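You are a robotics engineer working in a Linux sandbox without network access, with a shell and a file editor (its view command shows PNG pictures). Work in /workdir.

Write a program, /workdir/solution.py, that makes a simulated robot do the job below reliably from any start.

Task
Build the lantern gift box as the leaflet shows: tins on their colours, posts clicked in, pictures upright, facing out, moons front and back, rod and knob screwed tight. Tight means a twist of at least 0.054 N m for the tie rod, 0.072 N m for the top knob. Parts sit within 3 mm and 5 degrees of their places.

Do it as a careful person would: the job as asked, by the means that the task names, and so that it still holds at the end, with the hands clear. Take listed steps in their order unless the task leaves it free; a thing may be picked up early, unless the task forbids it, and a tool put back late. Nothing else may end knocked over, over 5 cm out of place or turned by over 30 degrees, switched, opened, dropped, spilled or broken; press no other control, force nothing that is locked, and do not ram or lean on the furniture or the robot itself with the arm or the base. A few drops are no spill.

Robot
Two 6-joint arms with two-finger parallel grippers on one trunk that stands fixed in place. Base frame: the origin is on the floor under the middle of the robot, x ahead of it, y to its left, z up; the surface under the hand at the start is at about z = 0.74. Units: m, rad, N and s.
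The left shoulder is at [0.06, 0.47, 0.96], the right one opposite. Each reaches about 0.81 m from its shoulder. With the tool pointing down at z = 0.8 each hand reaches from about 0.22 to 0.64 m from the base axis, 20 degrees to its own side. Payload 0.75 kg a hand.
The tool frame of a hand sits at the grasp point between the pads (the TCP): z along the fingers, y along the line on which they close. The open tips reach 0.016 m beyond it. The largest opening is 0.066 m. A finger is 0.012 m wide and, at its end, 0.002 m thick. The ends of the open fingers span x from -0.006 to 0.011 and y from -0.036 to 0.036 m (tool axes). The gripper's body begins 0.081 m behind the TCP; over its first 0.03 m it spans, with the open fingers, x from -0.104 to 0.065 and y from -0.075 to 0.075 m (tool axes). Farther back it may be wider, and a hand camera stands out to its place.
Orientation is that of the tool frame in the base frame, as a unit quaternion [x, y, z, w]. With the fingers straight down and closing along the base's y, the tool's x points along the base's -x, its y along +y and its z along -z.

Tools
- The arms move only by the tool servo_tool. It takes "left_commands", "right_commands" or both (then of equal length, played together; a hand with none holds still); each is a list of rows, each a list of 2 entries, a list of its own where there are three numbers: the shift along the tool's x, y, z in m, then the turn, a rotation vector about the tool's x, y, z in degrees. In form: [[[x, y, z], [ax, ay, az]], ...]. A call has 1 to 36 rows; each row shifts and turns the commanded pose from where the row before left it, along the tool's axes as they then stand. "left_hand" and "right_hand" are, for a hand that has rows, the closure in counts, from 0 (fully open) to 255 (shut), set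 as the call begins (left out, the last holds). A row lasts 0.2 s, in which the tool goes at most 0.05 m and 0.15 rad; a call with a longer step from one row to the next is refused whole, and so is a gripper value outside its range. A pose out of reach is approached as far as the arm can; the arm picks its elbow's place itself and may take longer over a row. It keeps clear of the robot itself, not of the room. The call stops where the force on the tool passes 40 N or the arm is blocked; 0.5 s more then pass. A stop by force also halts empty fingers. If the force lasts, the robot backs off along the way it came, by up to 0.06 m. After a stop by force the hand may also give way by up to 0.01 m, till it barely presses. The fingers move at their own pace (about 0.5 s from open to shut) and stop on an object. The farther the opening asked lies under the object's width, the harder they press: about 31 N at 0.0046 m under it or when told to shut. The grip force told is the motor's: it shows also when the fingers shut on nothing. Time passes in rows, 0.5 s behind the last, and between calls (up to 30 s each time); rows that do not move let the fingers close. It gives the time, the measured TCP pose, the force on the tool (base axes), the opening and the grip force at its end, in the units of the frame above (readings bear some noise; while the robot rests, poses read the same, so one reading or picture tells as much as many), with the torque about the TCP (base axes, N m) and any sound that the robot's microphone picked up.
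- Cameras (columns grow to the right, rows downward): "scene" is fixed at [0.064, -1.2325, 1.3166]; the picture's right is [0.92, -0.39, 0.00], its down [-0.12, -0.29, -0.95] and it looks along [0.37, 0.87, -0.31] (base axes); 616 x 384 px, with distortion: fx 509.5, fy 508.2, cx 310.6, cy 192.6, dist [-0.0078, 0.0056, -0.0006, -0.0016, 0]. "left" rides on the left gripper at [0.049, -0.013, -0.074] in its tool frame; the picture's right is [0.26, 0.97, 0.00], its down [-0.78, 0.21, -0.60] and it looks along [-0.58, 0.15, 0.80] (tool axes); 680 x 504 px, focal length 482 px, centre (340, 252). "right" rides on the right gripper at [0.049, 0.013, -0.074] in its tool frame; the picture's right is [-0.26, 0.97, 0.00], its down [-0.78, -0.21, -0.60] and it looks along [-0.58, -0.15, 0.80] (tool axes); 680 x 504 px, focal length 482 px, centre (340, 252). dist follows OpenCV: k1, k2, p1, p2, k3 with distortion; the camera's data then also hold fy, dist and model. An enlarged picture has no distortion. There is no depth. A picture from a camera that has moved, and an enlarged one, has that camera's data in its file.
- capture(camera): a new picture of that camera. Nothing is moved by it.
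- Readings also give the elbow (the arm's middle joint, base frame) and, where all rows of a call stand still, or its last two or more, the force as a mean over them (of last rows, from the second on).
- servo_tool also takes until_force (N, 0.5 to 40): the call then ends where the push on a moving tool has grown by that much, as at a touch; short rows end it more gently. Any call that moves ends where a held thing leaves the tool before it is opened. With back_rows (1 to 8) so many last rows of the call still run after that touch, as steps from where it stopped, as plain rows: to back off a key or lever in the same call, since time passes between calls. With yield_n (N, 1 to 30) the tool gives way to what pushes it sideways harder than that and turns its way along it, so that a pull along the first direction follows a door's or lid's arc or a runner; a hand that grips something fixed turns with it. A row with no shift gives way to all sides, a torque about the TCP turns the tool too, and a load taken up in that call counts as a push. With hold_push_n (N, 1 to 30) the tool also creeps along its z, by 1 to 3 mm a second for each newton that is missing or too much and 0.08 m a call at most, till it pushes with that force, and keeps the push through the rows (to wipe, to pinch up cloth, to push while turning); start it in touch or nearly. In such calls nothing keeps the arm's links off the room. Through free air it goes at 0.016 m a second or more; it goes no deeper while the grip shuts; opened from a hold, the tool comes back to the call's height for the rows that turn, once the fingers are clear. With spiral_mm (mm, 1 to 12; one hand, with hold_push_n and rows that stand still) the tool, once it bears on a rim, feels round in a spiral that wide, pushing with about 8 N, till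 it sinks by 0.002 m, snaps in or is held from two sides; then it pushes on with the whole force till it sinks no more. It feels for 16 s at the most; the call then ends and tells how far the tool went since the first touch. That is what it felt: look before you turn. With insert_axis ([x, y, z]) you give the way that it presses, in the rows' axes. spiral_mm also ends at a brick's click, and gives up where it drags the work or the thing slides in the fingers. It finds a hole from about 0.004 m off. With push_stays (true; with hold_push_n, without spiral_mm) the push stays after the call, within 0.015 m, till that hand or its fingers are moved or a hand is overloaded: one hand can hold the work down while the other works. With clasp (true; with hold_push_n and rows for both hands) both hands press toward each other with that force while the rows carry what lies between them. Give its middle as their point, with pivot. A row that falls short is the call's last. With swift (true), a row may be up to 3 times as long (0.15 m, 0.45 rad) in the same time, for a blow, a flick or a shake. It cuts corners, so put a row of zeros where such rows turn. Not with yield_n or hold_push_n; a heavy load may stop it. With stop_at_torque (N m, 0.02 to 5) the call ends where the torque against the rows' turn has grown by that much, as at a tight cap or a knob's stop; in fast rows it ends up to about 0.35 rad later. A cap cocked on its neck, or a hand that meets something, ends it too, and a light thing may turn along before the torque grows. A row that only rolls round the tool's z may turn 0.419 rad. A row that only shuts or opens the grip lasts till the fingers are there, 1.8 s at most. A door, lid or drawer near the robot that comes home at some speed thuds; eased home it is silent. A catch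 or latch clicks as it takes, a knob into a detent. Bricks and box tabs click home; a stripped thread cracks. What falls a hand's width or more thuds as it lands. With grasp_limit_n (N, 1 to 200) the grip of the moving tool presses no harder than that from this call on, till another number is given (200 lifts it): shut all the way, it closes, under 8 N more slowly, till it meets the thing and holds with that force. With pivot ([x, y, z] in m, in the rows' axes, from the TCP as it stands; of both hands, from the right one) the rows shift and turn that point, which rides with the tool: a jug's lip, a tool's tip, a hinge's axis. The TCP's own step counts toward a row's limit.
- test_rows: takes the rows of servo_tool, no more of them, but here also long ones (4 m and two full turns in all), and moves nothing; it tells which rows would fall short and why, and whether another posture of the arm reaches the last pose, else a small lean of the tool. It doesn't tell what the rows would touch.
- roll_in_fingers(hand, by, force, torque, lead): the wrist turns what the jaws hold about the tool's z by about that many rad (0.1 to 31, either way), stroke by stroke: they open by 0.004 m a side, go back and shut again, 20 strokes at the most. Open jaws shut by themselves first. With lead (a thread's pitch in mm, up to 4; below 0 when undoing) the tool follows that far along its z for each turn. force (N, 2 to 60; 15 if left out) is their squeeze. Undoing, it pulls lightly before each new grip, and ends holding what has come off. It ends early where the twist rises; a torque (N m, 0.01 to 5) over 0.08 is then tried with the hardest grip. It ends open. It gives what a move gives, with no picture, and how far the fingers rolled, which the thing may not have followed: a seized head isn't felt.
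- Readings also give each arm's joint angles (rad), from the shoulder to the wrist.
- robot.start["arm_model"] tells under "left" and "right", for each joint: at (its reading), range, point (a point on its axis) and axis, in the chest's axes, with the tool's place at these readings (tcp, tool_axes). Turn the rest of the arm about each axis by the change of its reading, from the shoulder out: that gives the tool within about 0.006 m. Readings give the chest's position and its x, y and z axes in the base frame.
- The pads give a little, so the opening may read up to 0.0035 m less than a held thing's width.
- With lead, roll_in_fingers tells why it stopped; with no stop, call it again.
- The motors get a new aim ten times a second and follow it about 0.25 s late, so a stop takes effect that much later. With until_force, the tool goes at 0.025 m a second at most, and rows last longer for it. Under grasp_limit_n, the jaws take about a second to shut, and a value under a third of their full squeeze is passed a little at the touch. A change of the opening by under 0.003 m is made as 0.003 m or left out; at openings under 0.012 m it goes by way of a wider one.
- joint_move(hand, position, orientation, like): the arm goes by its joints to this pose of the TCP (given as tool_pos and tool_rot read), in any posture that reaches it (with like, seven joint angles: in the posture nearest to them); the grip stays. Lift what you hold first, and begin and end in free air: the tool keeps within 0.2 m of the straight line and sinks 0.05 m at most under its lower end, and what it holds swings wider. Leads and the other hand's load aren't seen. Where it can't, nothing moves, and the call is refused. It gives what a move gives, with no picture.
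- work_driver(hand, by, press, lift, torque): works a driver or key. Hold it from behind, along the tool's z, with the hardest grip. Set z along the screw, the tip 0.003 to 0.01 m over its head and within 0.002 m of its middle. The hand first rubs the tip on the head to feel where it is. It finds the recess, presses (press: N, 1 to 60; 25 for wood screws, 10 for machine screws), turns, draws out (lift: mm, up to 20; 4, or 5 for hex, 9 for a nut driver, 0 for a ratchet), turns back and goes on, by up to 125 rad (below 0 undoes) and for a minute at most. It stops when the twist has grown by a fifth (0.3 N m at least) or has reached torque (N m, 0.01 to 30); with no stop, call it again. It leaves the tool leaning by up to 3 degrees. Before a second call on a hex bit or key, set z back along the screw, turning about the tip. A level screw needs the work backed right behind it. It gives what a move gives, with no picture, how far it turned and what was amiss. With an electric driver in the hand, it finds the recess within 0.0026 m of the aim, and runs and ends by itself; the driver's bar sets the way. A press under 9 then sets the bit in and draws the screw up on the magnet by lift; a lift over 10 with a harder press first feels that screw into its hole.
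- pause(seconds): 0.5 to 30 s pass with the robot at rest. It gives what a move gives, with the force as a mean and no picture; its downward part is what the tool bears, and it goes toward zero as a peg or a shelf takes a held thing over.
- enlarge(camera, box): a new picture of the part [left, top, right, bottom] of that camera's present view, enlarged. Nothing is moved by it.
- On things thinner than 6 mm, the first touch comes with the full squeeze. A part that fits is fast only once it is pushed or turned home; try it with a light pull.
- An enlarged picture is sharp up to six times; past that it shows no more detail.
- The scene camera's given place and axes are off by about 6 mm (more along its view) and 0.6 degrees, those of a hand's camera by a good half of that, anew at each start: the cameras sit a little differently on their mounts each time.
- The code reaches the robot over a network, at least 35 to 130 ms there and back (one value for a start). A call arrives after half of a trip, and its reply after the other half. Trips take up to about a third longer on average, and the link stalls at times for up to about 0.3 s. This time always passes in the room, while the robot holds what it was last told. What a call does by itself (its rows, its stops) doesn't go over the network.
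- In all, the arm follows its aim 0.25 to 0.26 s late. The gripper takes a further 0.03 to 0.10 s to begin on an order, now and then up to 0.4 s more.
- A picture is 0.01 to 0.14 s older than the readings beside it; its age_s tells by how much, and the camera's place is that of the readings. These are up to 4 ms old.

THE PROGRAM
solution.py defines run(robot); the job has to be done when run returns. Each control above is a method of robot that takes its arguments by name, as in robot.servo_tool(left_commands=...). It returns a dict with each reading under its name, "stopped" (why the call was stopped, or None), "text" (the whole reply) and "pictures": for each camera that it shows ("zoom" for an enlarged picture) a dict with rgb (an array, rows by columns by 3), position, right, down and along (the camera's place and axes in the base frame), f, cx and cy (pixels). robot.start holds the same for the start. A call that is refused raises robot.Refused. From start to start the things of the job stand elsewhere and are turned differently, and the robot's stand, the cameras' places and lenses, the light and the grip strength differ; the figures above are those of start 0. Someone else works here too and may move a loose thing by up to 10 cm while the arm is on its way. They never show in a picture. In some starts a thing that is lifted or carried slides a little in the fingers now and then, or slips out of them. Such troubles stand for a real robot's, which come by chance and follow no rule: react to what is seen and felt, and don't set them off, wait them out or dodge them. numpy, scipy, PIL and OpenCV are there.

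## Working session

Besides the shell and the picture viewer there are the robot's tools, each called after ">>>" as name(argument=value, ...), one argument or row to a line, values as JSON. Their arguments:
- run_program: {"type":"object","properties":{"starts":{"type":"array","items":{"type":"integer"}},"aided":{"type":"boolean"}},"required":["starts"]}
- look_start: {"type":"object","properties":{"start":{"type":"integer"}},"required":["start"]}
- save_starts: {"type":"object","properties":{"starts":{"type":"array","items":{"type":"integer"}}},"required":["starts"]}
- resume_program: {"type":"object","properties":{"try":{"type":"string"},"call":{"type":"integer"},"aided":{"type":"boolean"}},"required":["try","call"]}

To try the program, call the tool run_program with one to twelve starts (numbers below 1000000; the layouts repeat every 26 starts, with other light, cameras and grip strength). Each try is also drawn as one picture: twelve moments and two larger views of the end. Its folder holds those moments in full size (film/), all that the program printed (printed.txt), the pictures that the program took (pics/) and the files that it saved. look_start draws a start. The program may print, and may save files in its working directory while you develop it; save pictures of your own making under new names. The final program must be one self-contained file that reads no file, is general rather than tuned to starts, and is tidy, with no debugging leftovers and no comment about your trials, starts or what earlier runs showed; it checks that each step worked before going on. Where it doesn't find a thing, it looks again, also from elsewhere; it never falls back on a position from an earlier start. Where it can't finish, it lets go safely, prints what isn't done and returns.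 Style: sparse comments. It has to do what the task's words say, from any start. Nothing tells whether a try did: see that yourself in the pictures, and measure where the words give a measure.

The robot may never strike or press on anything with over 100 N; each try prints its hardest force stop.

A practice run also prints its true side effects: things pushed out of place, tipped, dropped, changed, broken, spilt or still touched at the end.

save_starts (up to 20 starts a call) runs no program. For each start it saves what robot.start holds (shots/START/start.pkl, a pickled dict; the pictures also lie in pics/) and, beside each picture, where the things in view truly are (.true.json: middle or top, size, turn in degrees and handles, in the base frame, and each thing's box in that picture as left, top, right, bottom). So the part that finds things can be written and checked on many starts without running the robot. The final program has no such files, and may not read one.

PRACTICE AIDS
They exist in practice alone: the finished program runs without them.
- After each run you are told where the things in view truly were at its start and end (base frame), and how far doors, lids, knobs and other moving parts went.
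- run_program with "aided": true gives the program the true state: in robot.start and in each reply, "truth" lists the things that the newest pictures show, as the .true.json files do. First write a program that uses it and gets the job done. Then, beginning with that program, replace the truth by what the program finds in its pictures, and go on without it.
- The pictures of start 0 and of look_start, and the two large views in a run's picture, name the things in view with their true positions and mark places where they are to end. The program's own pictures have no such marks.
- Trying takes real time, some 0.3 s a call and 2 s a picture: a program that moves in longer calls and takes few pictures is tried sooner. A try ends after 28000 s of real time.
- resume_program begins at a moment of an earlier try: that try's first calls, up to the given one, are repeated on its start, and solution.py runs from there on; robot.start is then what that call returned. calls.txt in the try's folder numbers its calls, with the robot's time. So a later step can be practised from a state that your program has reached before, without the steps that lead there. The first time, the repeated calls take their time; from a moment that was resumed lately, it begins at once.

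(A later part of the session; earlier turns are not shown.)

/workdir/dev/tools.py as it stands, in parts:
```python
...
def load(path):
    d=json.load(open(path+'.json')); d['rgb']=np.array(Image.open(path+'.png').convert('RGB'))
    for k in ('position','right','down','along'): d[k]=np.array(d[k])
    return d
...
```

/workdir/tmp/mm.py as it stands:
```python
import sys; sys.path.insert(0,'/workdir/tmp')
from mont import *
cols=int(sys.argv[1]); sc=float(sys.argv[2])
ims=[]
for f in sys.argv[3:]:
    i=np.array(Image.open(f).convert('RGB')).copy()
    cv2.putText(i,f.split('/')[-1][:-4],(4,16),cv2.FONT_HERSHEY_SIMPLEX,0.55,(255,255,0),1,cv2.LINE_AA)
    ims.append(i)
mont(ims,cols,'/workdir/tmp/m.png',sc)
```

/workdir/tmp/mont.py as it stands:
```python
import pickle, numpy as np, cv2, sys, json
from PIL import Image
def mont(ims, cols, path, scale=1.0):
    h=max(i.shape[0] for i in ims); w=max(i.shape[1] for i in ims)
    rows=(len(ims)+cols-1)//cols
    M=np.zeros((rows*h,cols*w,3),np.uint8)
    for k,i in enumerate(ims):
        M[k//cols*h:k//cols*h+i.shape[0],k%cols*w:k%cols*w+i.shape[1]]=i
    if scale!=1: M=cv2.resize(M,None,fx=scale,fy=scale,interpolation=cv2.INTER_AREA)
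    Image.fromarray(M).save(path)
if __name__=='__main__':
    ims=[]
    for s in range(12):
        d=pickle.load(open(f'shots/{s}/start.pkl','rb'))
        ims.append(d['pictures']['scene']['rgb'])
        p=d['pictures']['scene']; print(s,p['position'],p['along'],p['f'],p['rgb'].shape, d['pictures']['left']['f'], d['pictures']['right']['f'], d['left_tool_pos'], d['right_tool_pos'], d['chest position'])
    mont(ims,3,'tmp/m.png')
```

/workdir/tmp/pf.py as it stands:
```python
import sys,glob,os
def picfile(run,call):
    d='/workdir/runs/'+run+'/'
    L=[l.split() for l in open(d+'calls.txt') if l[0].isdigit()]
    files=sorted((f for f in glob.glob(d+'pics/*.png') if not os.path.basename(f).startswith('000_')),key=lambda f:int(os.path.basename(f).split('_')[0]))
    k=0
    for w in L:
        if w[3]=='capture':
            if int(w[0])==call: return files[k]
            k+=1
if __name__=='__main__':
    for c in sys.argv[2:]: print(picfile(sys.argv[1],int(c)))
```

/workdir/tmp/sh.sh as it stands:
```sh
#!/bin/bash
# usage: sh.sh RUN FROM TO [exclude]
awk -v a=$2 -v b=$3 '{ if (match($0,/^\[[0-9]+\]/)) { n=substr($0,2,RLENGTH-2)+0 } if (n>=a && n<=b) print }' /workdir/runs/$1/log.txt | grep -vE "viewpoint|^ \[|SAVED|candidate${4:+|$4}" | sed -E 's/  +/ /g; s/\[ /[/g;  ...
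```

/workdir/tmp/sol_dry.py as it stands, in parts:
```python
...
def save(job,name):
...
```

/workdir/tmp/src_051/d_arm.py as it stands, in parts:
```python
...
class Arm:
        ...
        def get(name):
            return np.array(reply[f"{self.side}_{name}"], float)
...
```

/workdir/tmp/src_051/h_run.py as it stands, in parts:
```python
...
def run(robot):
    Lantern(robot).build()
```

```bash
cd /workdir; python - <<'E'
import glob
from PIL import Image
fs=sorted(glob.glob('runs/051_start84/s0722*'))+sorted(glob.glob('runs/051_start84/s0725*'))+sorted(glob.glob('runs/051_start84/s0628*'))
print(fs)
import subprocess; subprocess.run(['python','tmp/mm.py','2','1.0']+fs)
E
grep -E "sight|mount|confirm large|roof large" runs/051_start84/log.txt | grep -v left | cut -c1-190
```

```text
['runs/051_start84/s0722_135_knob.jpg', 'runs/051_start84/s0722_136_knob.jpg', 'runs/051_start84/s0725_137_take.jpg', 'runs/051_start84/s0628_112_take.jpg']
[16]    mount right [-3.1   4.79 -8.7  -0.08 -0.05 -0.19] (153, 1.0) [4.6, 4.3, 4.3, -3.5, -0.2, -1.2, -1.2]
[16]    sight right base 485 0.99 [-7.4  -2.58  8.89 -1.46 -2.66  0.21]
[18]    sight right base 586 1.0 [ 6.89  8.26 -2.22 -0.3   0.31  0.01]
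[20]    sight right base 554 0.99 [ 0.72 -0.5   0.3  -0.04  0.06 -0.13]
[22]    sight right base 607 1.0 [ 0.13 -0.46 -0.39  0.    0.    0.08]
[24]    sight right base 633 1.0 [-0.11 -0.09 -0.14  0.07  0.05  0.02]
[24]    mount right [-2.93  4.67 -8.68 -0.15 -0.14 -0.2 ] (745, 0.9933333333333333) [21.3, 21.0, 21.0, -0.5, 6.7, 6.7, -3.8]
[35]    roof large roof (440, 0.9606986899563319) [ 0.64 -0.35  0.75] -0.667486245002036 [-0.08  0.15]
[54]    sight right base 650 0.98 [-0.39  0.57  0.18  0.08  0.03  0.15]
[56]    sight right base 620 1.0 [ 0.06 -0.38  0.25 -0.07  0.17 -0.01]
[625]    roof large roof (477, 0.94831013916501) [ 0.64 -0.35  0.75] -0.6327361269862832 [-0.11  0.12]
[628]    confirm large roof (14, 0.058823529411764705) [-7.84  3.04 -0.15  0.   -0.1  -0.13]
[637]    roof large roof (466, 0.9395161290322581) [ 0.61 -0.36  0.75] 0.29831018858049413 [-0.03  0.16]
[641]    roof large roof (466, 0.9301397205588823) [ 0.61 -0.36  0.75] 0.28963313452427625 [-0.12  0.11]
[644]    confirm large roof (232, 0.7733333333333333) [ 1.37 -0.16  1.29 -0.3  -0.3  -0.16]
```

View /workdir/tmp/m.png

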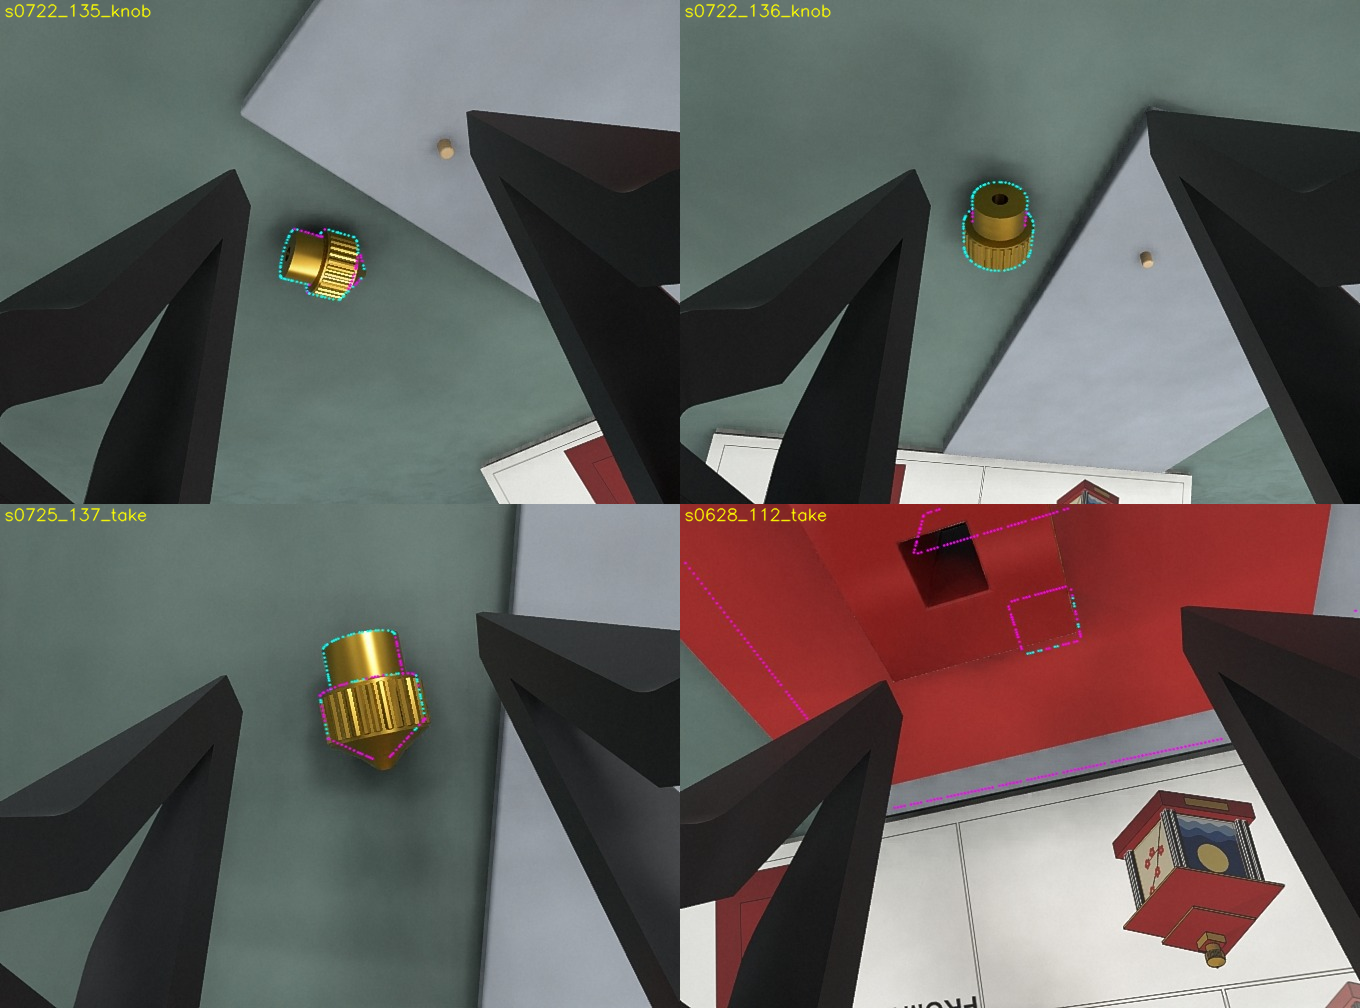

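```bash
cd /workdir; bash tmp/sh.sh 051_start80 612 660 settle | cut -c1-210; echo; bash tmp/sh.sh 051_start81 352 380 settle| cut -c1-210;  echo; bash tmp/sh.sh 051_start88 520 545 settle| cut -c1-210; echo; bash tmp/sh.sh 051_start89 520 545 settle| cut -c1-210; python tmp/mm.py 3 0.75 runs/051_start80/s0634* runs/051_start88/s0528*  runs/051_start88/s0532* runs/051_start89/s0526*
```

```text
[616] gripped 43.6 [-0.31 -0.55 -0.12 -0.01 -0.05 0.04]
[623] watch large roof [(147, 0.47), (230, 0.91), (331, 0.74), (0, 0.0)] [3.9, 3.6, 4.4, 3.7, 3.8, 1.5] [-0.14 -0.19 0.28 -1.55 -0.06 -0.36] [0.97 -1.54 -0.31 -0.08 0.04 0.1 ]
[628] push [0. 0. -5. 0. 0. 0.] [0. 0. -1.] -> [1.89 0.01 -1.64 -0.1 -0.59 0.01] [0.1 0.6 2.3]
[629] push [3. 0. -5. 0. 0. 0.] [0.6 0. -1. ] -> [4.45 1.08 -3.08 0.12 -0.35 -0.07] [-4.2 -8.4 -4.4]
[630] push [0. 0. -22. 0. 0. 0.] [0. 0. -1.5] -> [2.43 0.13 -18.43 -0.07 -0.59 -0.01] [3.8 9.2 1.9]
[631] slide [3.13 -0.26 -18.56 -0.22 -1.45 0.02] [-1.8 -2.2 13.6]
[634] watch large roof [(145, 0.46), (244, 0.96), (248, 0.76), (0, 0.0)] [6.2, 5.8, 5.9, 5.9, 3.5, 4.8] [0.14 -0.07 -0.01 1.54 -0.35 0.13] [0.14 0.14 -0.41 -0.07 -0.05 0.02]
[634] RETRY the large roof sticks on the rod ['place_roof:2192']
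[641] watch large roof [(287, 0.9), (232, 0.91), (323, 0.77), (0, 0.0)] [4.5, 4.3, 4.3, 4.3, 3.2, 1.8] [-0.2 0.17 0.54 0.27 0.45 -0.29] [-1.67 0.19 -0.48 -0.06 0.04 -0.09]
[643] push [0. 0. -5. 0. 0. 0.] [0. 0. -1.] -> [2.01 -0.53 -5.34 -0. -0.08 0.07] [2.4 4.9 0.3]
[644] push [0. 0. -22. 0. 0. 0.] [0. 0. -1.5] -> [3.08 -0.02 -17.09 -0.25 -0.4 0.06] [0.4 -1.1 12.2]
[645] push [1.5 0. -22. 0. 0. 0. ] [0.3 0. -1.5] -> [2.76 0.21 -17.19 -0.17 -0.31 -0.03] [-3.2 -9.7 5.9]
[646] push [0. 1.5 -22. 0. 0. 0. ] [0. 0.3 -1.5] -> [2.55 0.21 -17.53 -0.1 -0.35 -0.33] [4.4 3.3 5.2]
[647] push [-1.5 0. -22. 0. 0. 0. ] [-0.3 0. -1.5] -> [2.04 0.29 -17.51 -0.24 -0.43 -0.09] [3.6 7.2 4. ]
[648] push [0. -1.5 -22. 0. 0. 0. ] [0. -0.3 -1.5] -> [2.3 0.21 -17.85 -0.34 -0.43 0.27] [-6.1 -9.3 4. ]
[652] watch large roof [(153, 0.48), (247, 0.97), (316, 0.78), (0, 0.0)] [6.4, 6.1, 4.2, 4.2, 3.5, 4.5] [0.17 -0.18 -0.36 -0.14 -0.82 0.31] [1.52 0.17 -0.02 -0.09 0.07 -0.01]
[655] push [0. 0. -5. 0. 0. 0.] [0. 0. -1.] -> [-0.3 -0.3 -5.32 0.03 -0.01 0.03] [4.8 10.3 0.6]
[656] push [0. 0. -22. 0. 0. 0.] [0. 0. -1.5] -> [2.44 1.06 -17.34 0.22 -0.91 0.08] [0.5 1.7 10.5]
[657] push [1.5 0. -22. 0. 0. 0. ] [0.3 0. -1.5] -> [2.09 1.25 -17.3 0.36 -0.42 0.21] [-4.8 -12.1 2.6]
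[658] push [0. 1.5 -22. 0. 0. 0. ] [0. 0.3 -1.5] -> [1.76 1.52 -17.51 0.31 -0.72 0.12] [4.2 6.7 2.8]
[659] push [-1.5 0. -22. 0. 0. 0. ] [-0.3 0. -1.5] -> [0.94 1.96 -18.09 0.27 -0.6 0.4 ] [2.3 8.1 0.3]
[660] slide [0.48 1.75 -34.11 0.09 0.16 0.19] [-1.6 0.9 3.1]

[352] push [0. 4. -8. 0. 2. 0.] [0.8 0. -3. ] -> [1.38 -0.46 -0.65 -1.1 1.75 -0.15] [-5.9 9.4 7.4]
[353] push [0. 4. -8. 0. -3.5 0. ] [0.8 0. -3. ] -> [1.33 -0.44 0.65 -1.08 -3.87 -0.06] [-5.4 10.1 9.3]
[357] watch post [(112, 0.89), (231, 0.83), (224, 0.88), (89, 1.0)] [4.2, 3.9, 4.1, 4.1, 1.9, 2.6] [0.13 -0.07 0.44 -0.77 2.01 -0.3 ] [-0.25 0.1 0.01 0.16 -0.05 0.08]
[362] push [-4.5 0. -2.4 0. 15. 0. ] [0. 0. 0.] -> [-3.62 -0.29 -1.8 -0.03 14.92 0.37] [-4.7 5.9 1.8]
[363] push [0. 0. -2.9 0. 15. 0. ] [1.2 0. -1.5] -> [0.91 0.77 -3.84 0.05 14.56 -0.19] [-0.6 -2.5 3.9]
[364] push [0. 4. -8. 0. -2. 0.] [0.8 0. -3. ] -> [4.24 4.11 -10.39 0.05 -3.08 -0.31] [-5.6 11.7 2.1]
[365] push [0. 0. -14. 0. 0. 0.] [0. 0. -8.] -> [-0.37 0.06 -13.2 0.32 0.3 0.1 ] [-5.6 9.9 11.1]
[366] left servo_tool heard: snap
[366] push [0. 0. -14. 0. 0. 0.] [0. 0. -13.] -> [-0.51 -0.08 -14.1 0.23 0.32 0.1 ] [-4.1 6.8 13.9]
[366] snapped True 13 [-0.51 -0.08 -14.1 0.23 0.32 0.1 ]
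[368] RETRY the left arm can't reach there ['place_post:1996', 'release:1902', 'move:966', 'line:962', 'solve:872']
[371] STEP 11 post 4
[371] choose post (59, 7.0, 117) pick z [0. 0.09 -1. ] at [0. 0. 125.]
[375] rack 482 0.96 [-0.26 -0.24 0.1 0.01 -0.01 0.35]
[375] confirm post (179, 0.96) [0.13 0.43 -0.09 0.15 -0.07 -0.3 ]

[520] push [0. 0. -18. 0. 0. 0.] [0. 0. -1.5] -> [0.88 0.3 -16.93 0.53 -0.5 -0.07] [0.3 -3.9 3.3]
[521] slide [0.59 -0.46 -36.38 0.06 -0.08 0.16] [1.5 -2.1 2.4]
[522] slide [0.33 0.22 -54.85 -0.1 -0.06 0.24] [0.8 -2.4 2.2]
[523] slide [0.42 -0.23 -76.43 -0.41 -0.14 0.28] [0.1 -2.9 3. ]
[524] slide [-0.21 -0.84 -100.66 -0.35 0.08 0.09] [0.8 -4.2 2.9]
[525] slide [-0.21 -1.06 -117.11 -0.47 0.08 -0.31] [0.3 -3. 3.4]
[526] slide [-0.19 -0.93 -128.13 -0.27 0.14 -0.23] [-0.9 -4.3 3.2]
[528] watch panel [(178, 0.71), (25, 1.0), (299, 0.68), (281, 0.78)] [5.3, 5.0, 5.0, 5.1, 4.6, 4.9] [0.79 -0.08 -0.57 -0.35 0.28 0.33] [-0.31 -0.18 0.22 0.13 0.14 0.08]
[528] seen [-1.41 -0.35 -128.76 0.05 0.45 -0.24]
[532] seated panel (42, 0.16) [0.32 0.18 0.35 0.12 0.71 -0.32] [-0.93 0.71 -0.31 -0.02 -0. -0.01]
[532] RETRY the panel isn't in its place ['place_panel:2160', 'slot_panel:2135', 'release:1904']
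[540] seated panel (84, 0.99) [-0.15 -0. 0.05 0.11 -0.11 -0.08] [0.25 -0.29 -0.13 0.07 -0.05 -0.05]
[540] STEP 15 panel 3
[540] hold left [-74.2 68. 34.46] [0.17 0. -0.98]
[543] confirm rack (268, 1.0) [0.81 0.53 0.01 0.44 0.07 -0.36]

[523] sight left rack 388 0.97 [1.25 1.28 -1.11 -0.19 -0.03 0.67]
[523] rack at [499.04 150.08 740.05] 12.69 for [499.13 156.54] 14.99
[523] choose panel (-8, 7.0, 16) pick z [0.09 -0.41 -0.91] at [0. 40. 112.]
[526] rack 99 0.93 [-0.55 -1.16 0.06 -0.01 0. 0.09]
[526] confirm panel (49, 0.33) [-1.03 -0.49 -0.01 -0.01 0.67 1.19]
[526] RETRY the panel isn't where it was ['place_panel:2149', 'take:1837', 'grasp:1818', 'confirm:1545']
[532] sight left rack 378 0.98 [0.93 1.58 0.96 -0.07 -0.02 -0.01]
[534] rack 89 1.0 [-0.02 -0.52 0.04 -0. 0. -0.04]
[534] confirm panel (379, 0.97) [0.22 -1.25 0.66 0.02 0.16 -0.38]
[534] choose panel (-8, 7.0, 16) pick z [0.09 -0.41 -0.91] at [0. 40. 112.]
[537] rack 102 0.98 [-0.08 -0.21 0.02 -0. 0. -0.14]
[537] confirm panel (147, 1.0) [1.16 -2.65 0.28 -0.14 0.01 -0.4 ]
[544] gripped 1.9 [-0.34 -0.26 0.1 0.01 -0.02 0.01]
[545] side [0.34 0.01 0.77] [0. 0. 112.] [-0. 0.57 -0.82]
[545] spot [0.25 0.25 0.74] -29.99
```

View /workdir/tmp/m.png

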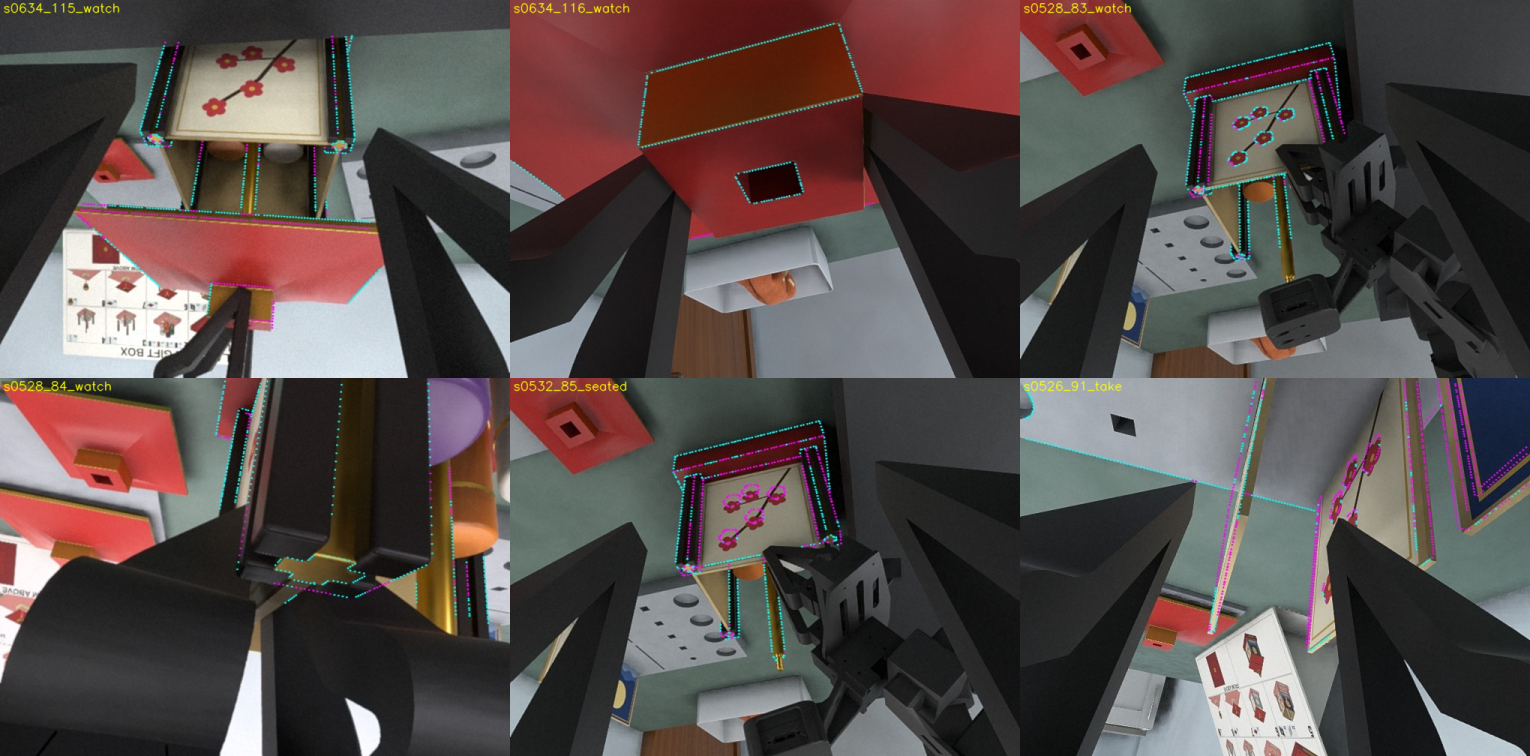

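```bash
cd /workdir; cat > tmp/cl.py <<'E'
import sys,pickle,numpy as np
d='/workdir/runs/'+sys.argv[1]+'/'; a,b=int(sys.argv[2]),int(sys.argv[3])
L=[l.split() for l in open(d+'calls.txt') if l[0].isdigit()]
T=pickle.load(open(d+'trace.pkl','rb')); i=0
for w in L:
    if w[3]=='capture':
        if a<=int(w[0])<=b: print(w[0],'capture',w[4:6])
        continue
    t=T[i]; i+=1
    if a<=int(w[0])<=b:
        s=t[0]; r=t[3]; print(w[0],s[0],r['time'],len(t[2].get(s+'_commands',[])),t[2].get(s+'_hand',''),r[s+'_tool_pos'],r[s+'_opening'],r[s+'_wrist_force'],r['stopped'] or '')
E
python tmp/cl.py 051_start88 526 534; python - <<'E'
import sys; sys.path.insert(0,'/workdir/tmp')
from pf import picfile
from PIL import Image
a=Image.open(picfile('051_start88',527)).crop((200,40,480,300)).resize((770,715),Image.LANCZOS)
b=Image.open(picfile('051_start88',532)).crop((200,40,480,300)).resize((770,715),Image.LANCZOS)
m=Image.new('RGB',(1540,715)); m.paste(a,(0,0)); m.paste(b,(770,0)); m.save('/workdir/tmp/m.png')
E
```

```text
526 l 975.6 3  [0.2565, -0.0715, 0.8926] 0.0019 [-0.9, -4.3, 3.2] 
527 capture []
528 capture []
529 l 979.1 3  [0.2567, -0.0714, 0.8919] 0.0019 [-0.9, 5.7, -1.0] 
530 l 980.3 3 177 [0.2618, -0.0687, 0.8914] 0.02 [-0.1, -4.3, 2.3] 
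531 l 981.7 4  [0.2618, -0.0633, 0.9231] 0.0203 [1.1, -0.6, -4.0] 
532 capture []
533 l 983.2 3  [0.2617, -0.0635, 0.9244] 0.02 [-0.7, -0.4, -1.8] 
534 l 984.6 3 115 [0.2616, -0.0636, 0.9246] 0.0359 [-0.3, -1.5, -1.8] 
```

View /workdir/tmp/m.png

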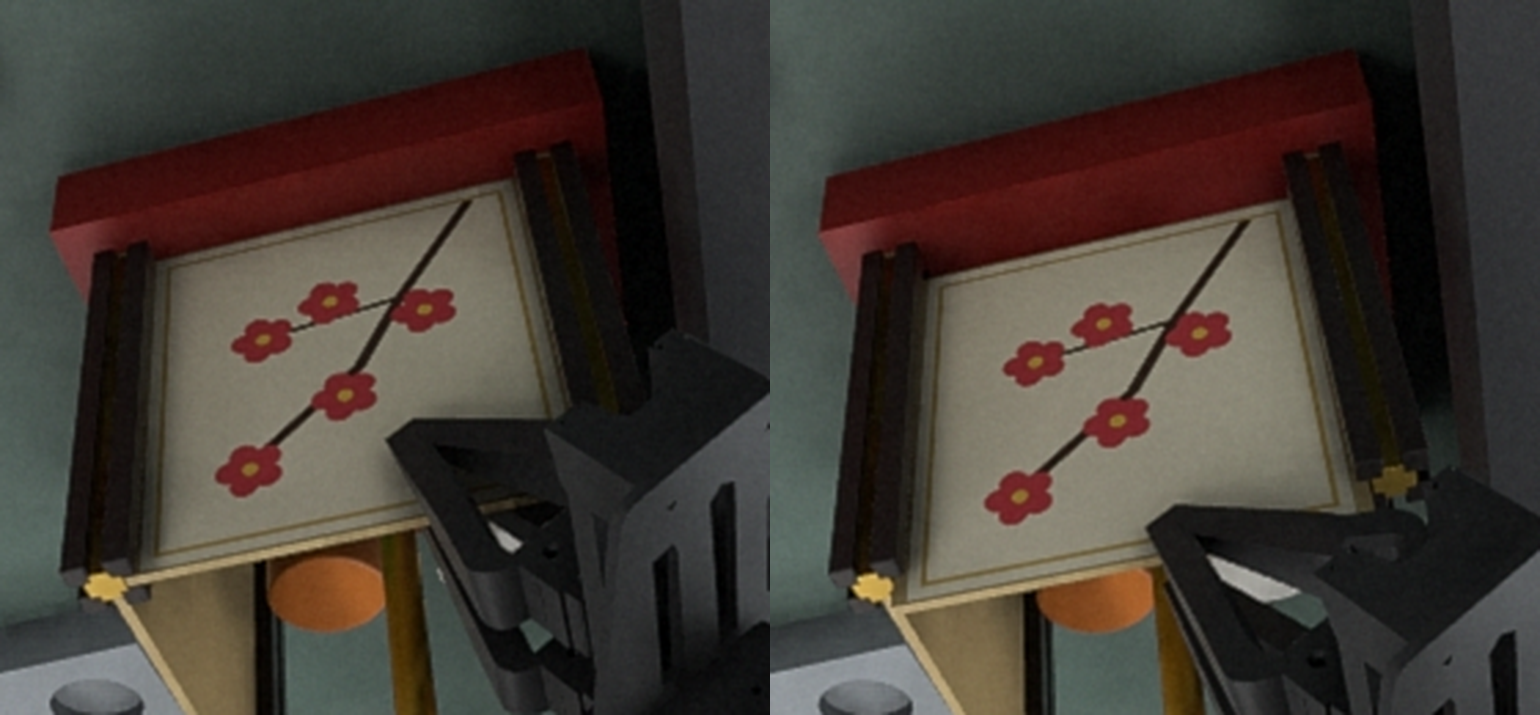

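```bash
cd /workdir; python - <<'E'
import sys,pickle
d='/workdir/runs/051_start81/'
L=[l.split() for l in open(d+'calls.txt') if l[0].isdigit()]
T=pickle.load(open(d+'trace.pkl','rb')); i=0
for w in L:
    if w[3]=='capture': continue
    t=T[i]; i+=1
    if 360<=int(w[0])<=371: print(w[0],t[3]['left_joint angles'],t[3]['left_tool_pos'],t[3]['left_opening'])
E
bash tmp/sh.sh 051_start81 290 352 settle| cut -c1-190; grep -E "roof.*watch|watch large" runs/051_start*/log.txt | cut -c1-150 | awk 'NR%3==0' | head -20
```

```text
360 [0.958, 0.923, 0.0, 0.766, 0.279, 1.302, -0.717] [0.3637, -0.0546, 0.8674] 0.0173
361 [0.958, 0.925, 0.0, 0.766, 0.276, 1.299, -0.709] [0.3645, -0.0545, 0.8669] 0.0173
362 [0.958, 0.932, 0.0, 0.787, 0.276, 1.278, -0.712] [0.3643, -0.0533, 0.8566] 0.0173
363 [0.953, 0.929, 0.0, 0.798, 0.272, 1.276, -0.728] [0.3665, -0.0499, 0.8545] 0.0173
364 [1.096, 1.028, 0.0, 0.597, -0.054, 1.417, -0.534] [0.3474, -0.0653, 0.8499] 0.0173
365 [1.073, 1.045, 0.0, 0.571, 0.005, 1.414, -0.552] [0.3507, -0.0679, 0.8473] 0.0173
366 [1.073, 1.042, 0.0, 0.578, 0.005, 1.407, -0.552] [0.3505, -0.0679, 0.8462] 0.0173
367 [1.073, 1.056, 0.0, 0.55, 0.005, 1.428, -0.552] [0.3506, -0.0682, 0.8462] 0.0173
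368 [1.073, 1.056, 0.0, 0.555, 0.005, 1.414, -0.552] [0.3517, -0.0699, 0.8452] 0.0343
369 [1.073, 1.056, 0.0, 0.539, 0.005, 1.424, -0.552] [0.3519, -0.0709, 0.8498] 0.0343
370 [1.073, 1.056, 0.0, 0.539, 0.005, 1.417, -0.552] [0.3526, -0.0721, 0.85] 0.0502
371 [1.073, 1.056, 0.0, 0.539, 0.005, 1.417, -0.552] [0.3525, -0.072, 0.8499] 0.0502
[292] push [-4.5 0. -2.4 0. 15. 0. ] [0. 0. 0.] -> [-4.76 -0.05 -1.11 0.15 15.33 -0.03] [-1.3 1.1 7.4]
[293] push [0. 0. -2.9 0. 15. 0. ] [1.2 0. -1.5] -> [-0.81 -0.35 -1.95 -0.15 15.15 0.75] [1.7 -1.2 5.1]
[294] push [0. -4. -8. 0. -2. 0.] [0.8 0. -3. ] -> [6.51 -3.95 -11.37 -0.08 -3.29 0.32] [-2.5 5.9 1. ]
[295] push [0. 0. -14. 0. 0. 0.] [0. 0. -8.] -> [0.29 -0.78 -12.85 -0.01 0.03 0.12] [2.3 -3. 7.1]
[296] left servo_tool heard: snap
[296] push [0. 0. -14. 0. 0. 0.] [0. 0. -13.] -> [0.91 -0.46 -13.73 0.02 -0.11 0.28] [2. -2.1 17.7]
[296] snapped True 13 [0.91 -0.46 -13.73 0.02 -0.11 0.28]
[300] seated post (162, 0.84) [0.04 0.44 -0.32 -0.16 -0.11 0.21] [-0.45 -0.22 0.07 0.01 0.04 -0.09]
[300] STEP 10 post 3
[300] choose post (68, 7.0, 30) pick z [-0. -0.21 -0.98] at [0. 0. 90.]
[303] rack 316 0.98 [-0.19 0.03 -0.03 0.03 0.02 -0.09]
[303] confirm post (169, 0.98) [0.09 -0.69 -0.42 -0.05 0.03 -0.36]
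[308] gripped 17.3 [0.22 -0.18 0.34 0.05 0.03 -0.01]
[309] lean toward [0.72 0.69 -0. ]
[313] watch post [(127, 0.73), (239, 0.82), (234, 0.9), (16, 1.0)] [4.4, 4.1, 4.1, 4.2, 1.9, 1.3] [-0.2 -0.42 1.38 -0.2 0.12 0.15] [0.09 0.09 0.77 0.17 -0.03 0.09]
[318] push [-4.5 0. -2.4 0. 15. 0. ] [0. 0. 0.] -> [-6.45 -3.37 -1.29 -0.41 15.31 0.11] [-0.1 -0.7 1.8]
[319] push [0. 0. -2.9 0. 15. 0. ] [1.2 0. -1.5] -> [0.56 -2.39 -2.65 -0.36 14.75 -0.34] [-2.2 0.3 5.9]
[320] push [0. 0. -8. 0. -2. 0.] [0.8 0. -3. ] -> [1.21 -4.55 0.27 -0.99 -2.6 -0.45] [-7.6 10.9 9.6]
[321] push [0. 1.14 -8. 2. 0. 0. ] [0.8 0. -3. ] -> [-0.63 -5.05 -0.35 0.95 0.17 -0.2 ] [-7.3 8.8 7. ]
[322] push [0. 2.4 -8. -2. 0. 0. ] [0.8 0. -3. ] -> [-0.19 -3.91 -0.67 -3.19 -0.1 -0.28] [5.2 -9.9 6.4]
[323] push [0. 3.38 -8. 0. 2. 0. ] [0.8 0. -3. ] -> [1.03 -1.59 -1.18 -0.97 2.11 -0.24] [-6.8 8.2 6.2]
[324] push [0. 3.78 -8. 0. -3.5 0. ] [0.8 0. -3. ] -> [0.93 -1.72 0.16 -1.06 -3.55 -0.27] [-3.2 4.5 9.4]
[328] watch post [(115, 0.91), (229, 0.81), (230, 0.9), (60, 1.0)] [4.0, 3.6, 3.5, 3.6, 3.5, 0.5] [-0.69 0.1 1.42 -0.75 3.21 -0.43] [0.36 -0.15 0.01 0.14 -0.05 -0.1 ]
[332] push [-4.5 0. -2.4 0. 15. 0. ] [0. 0. 0.] -> [-3.41 -2.87 2.42 -0.71 14.81 -0.04] [1.2 -0.5 2.8]
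[333] push [0. 0. -2.9 0. 15. 0. ] [1.2 0. -1.5] -> [6.33 -1.34 -0.07 -0.32 14.25 -0.37] [-6.2 7.1 3.2]
[334] push [0. 4. -8. 0. -2. 0.] [0.8 0. -3. ] -> [5.77 -1.5 0.62 -1.08 -2.82 -0.54] [-6.9 12.5 7. ]
[335] push [0. 4. -8. 2. 0. 0.] [0.8 0. -3. ] -> [5.28 -1.77 0.69 1.08 -0.43 -0.17] [-5.9 10.8 6.6]
[336] push [0. 4. -8. -2. 0. 0.] [0.8 0. -3. ] -> [4.98 -1.65 0.59 -3.17 -0.49 -0.38] [6. -9.9 5.3]
[337] push [0. 4. -8. 0. 2. 0.] [0.8 0. -3. ] -> [2.66 1.25 0.14 -0.61 1.68 -0.29] [-6.8 10. 5.8]
[338] push [0. 3.69 -8. 0. -3.5 0. ] [0.8 0. -3. ] -> [2.08 0.42 0.58 -0.87 -3.84 -0.64] [-6.3 12.3 7.1]
[342] watch post [(116, 0.92), (227, 0.8), (224, 0.9), (95, 1.0)] [3.7, 3.4, 3.4, 3.4, 0.7, 2.1] [0.29 -0.04 -0.21 0.57 0.77 0.16] [-0.33 -0.09 -0.25 0.14 -0.05 -0.07]
[347] push [-4.5 0. -2.4 0. 15. 0. ] [0. 0. 0.] -> [-4.46 -1.75 -1.53 -0.33 14.94 0.09] [7.2 -8.4 1.5]
[348] push [0. 0. -2.9 0. 15. 0. ] [1.2 0. -1.5] -> [2.81 1.34 -3. 0.15 14.24 -0.06] [-5.4 4.6 3.7]
[349] push [0. 3.58 -8. 0. -2. 0. ] [0.8 0. -3. ] -> [3.1 -0.91 0.46 -1.09 -2.85 -0.29] [-6.9 11.2 9.6]
[350] push [0. 3.81 -8. 2. 0. 0. ] [0.8 0. -3. ] -> [1.6 -1.28 -0.06 0.92 -0.19 0. ] [-6.9 10.5 8.8]
[351] push [0. 4. -8. -2. 0. 0.] [0.8 0. -3. ] -> [1.23 -0.71 -0.52 -2.91 -0.22 -0.28] [6.5 -10.3 7.5]
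[352] push [0. 4. -8. 0. 2. 0.] [0.8 0. -3. ] -> [1.38 -0.46 -0.65 -1.1 1.75 -0.15] [-5.9 9.4 7.4]
runs/051_start79/log.txt:[657]    watch large roof [(223, 0.8), (232, 0.89), (87, 0.95), (79, 0.99)] [3.0, 2.7, 4.2, 2.7, 4.2, 2.7] [ 0.08  0.    0.13
runs/051_start80/log.txt:[641]    watch large roof [(287, 0.9), (232, 0.91), (323, 0.77), (0, 0.0)] [4.5, 4.3, 4.3, 4.3, 3.2, 1.8] [-0.2   0.17  0.54 
runs/051_start80/log.txt:[669]    watch large roof [(194, 0.62), (205, 0.85), (86, 0.72), (67, 0.75)] [6.5, 6.2, 6.2, 6.2, 6.2, 6.2] [ 0.02  0.08  0.0
runs/051_start81/log.txt:[814]    watch large roof [(263, 0.88), (189, 0.74), (103, 0.98), (88, 0.96)] [4.8, 4.5, 4.6, 4.5, 4.6, 4.5] [-0.03 -0.05  0.
runs/051_start82/log.txt:[684]    watch large roof [(174, 0.63), (241, 0.95), (86, 0.78), (87, 0.97)] [5.4, 5.1, 5.3, 5.2, 5.0, 5.2] [ 0.09 -0.03  0.0
runs/051_start83/log.txt:[735]    watch large roof [(230, 0.76), (256, 0.98), (82, 0.88), (78, 0.97)] [6.6, 6.3, 6.3, 6.3, 6.3, 6.3] [ 0.05 -0.02  0.1
runs/051_start84/log.txt:[676]    watch large roof [(213, 0.71), (187, 0.73), (80, 0.85), (71, 0.82)] [4.5, 4.2, 5.0, 4.2, 4.2, 4.3] [ 0.01 -0.01 -0.0
runs/051_start85/log.txt:[795]    watch large roof [(214, 0.75), (186, 0.72), (81, 0.85), (86, 0.91)] [5.6, 5.3, 5.3, 5.4, 6.2, 5.3] [ 0.17  0.01  0.3
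runs/051_start86/log.txt:[642]    watch large roof [(254, 0.84), (229, 0.92), (88, 0.97), (87, 0.93)] [5.6, 5.3, 5.3, 5.2, 5.3, 5.2] [ 0.22  0.02  0.0
runs/051_start87/log.txt:[665]    watch large roof [(197, 0.65), (249, 0.97), (71, 0.81), (84, 0.93)] [5.8, 5.5, 5.5, 5.5, 5.5, 5.6] [ 0.2  -0.01 -0.1
runs/051_start88/log.txt:[698]    watch large roof [(171, 0.6), (201, 0.86), (65, 0.71), (74, 0.93)] [4.4, 4.1, 4.0, 4.1, 4.0, 4.0] [-0.1  -0.04  0.39
runs/051_start89/log.txt:[715]    watch large roof [(229, 0.77), (181, 0.72), (101, 0.92), (85, 0.96)] [6.5, 6.2, 6.2, 6.2, 6.3, 6.3] [-0.01 -0.04 -0.
runs/051_start90/log.txt:[653]    watch large roof [(219, 0.72), (185, 0.72), (70, 0.74), (85, 0.92)] [6.6, 6.3, 6.2, 6.2, 6.3, 6.2] [-0.01 -0.03  0.0
```

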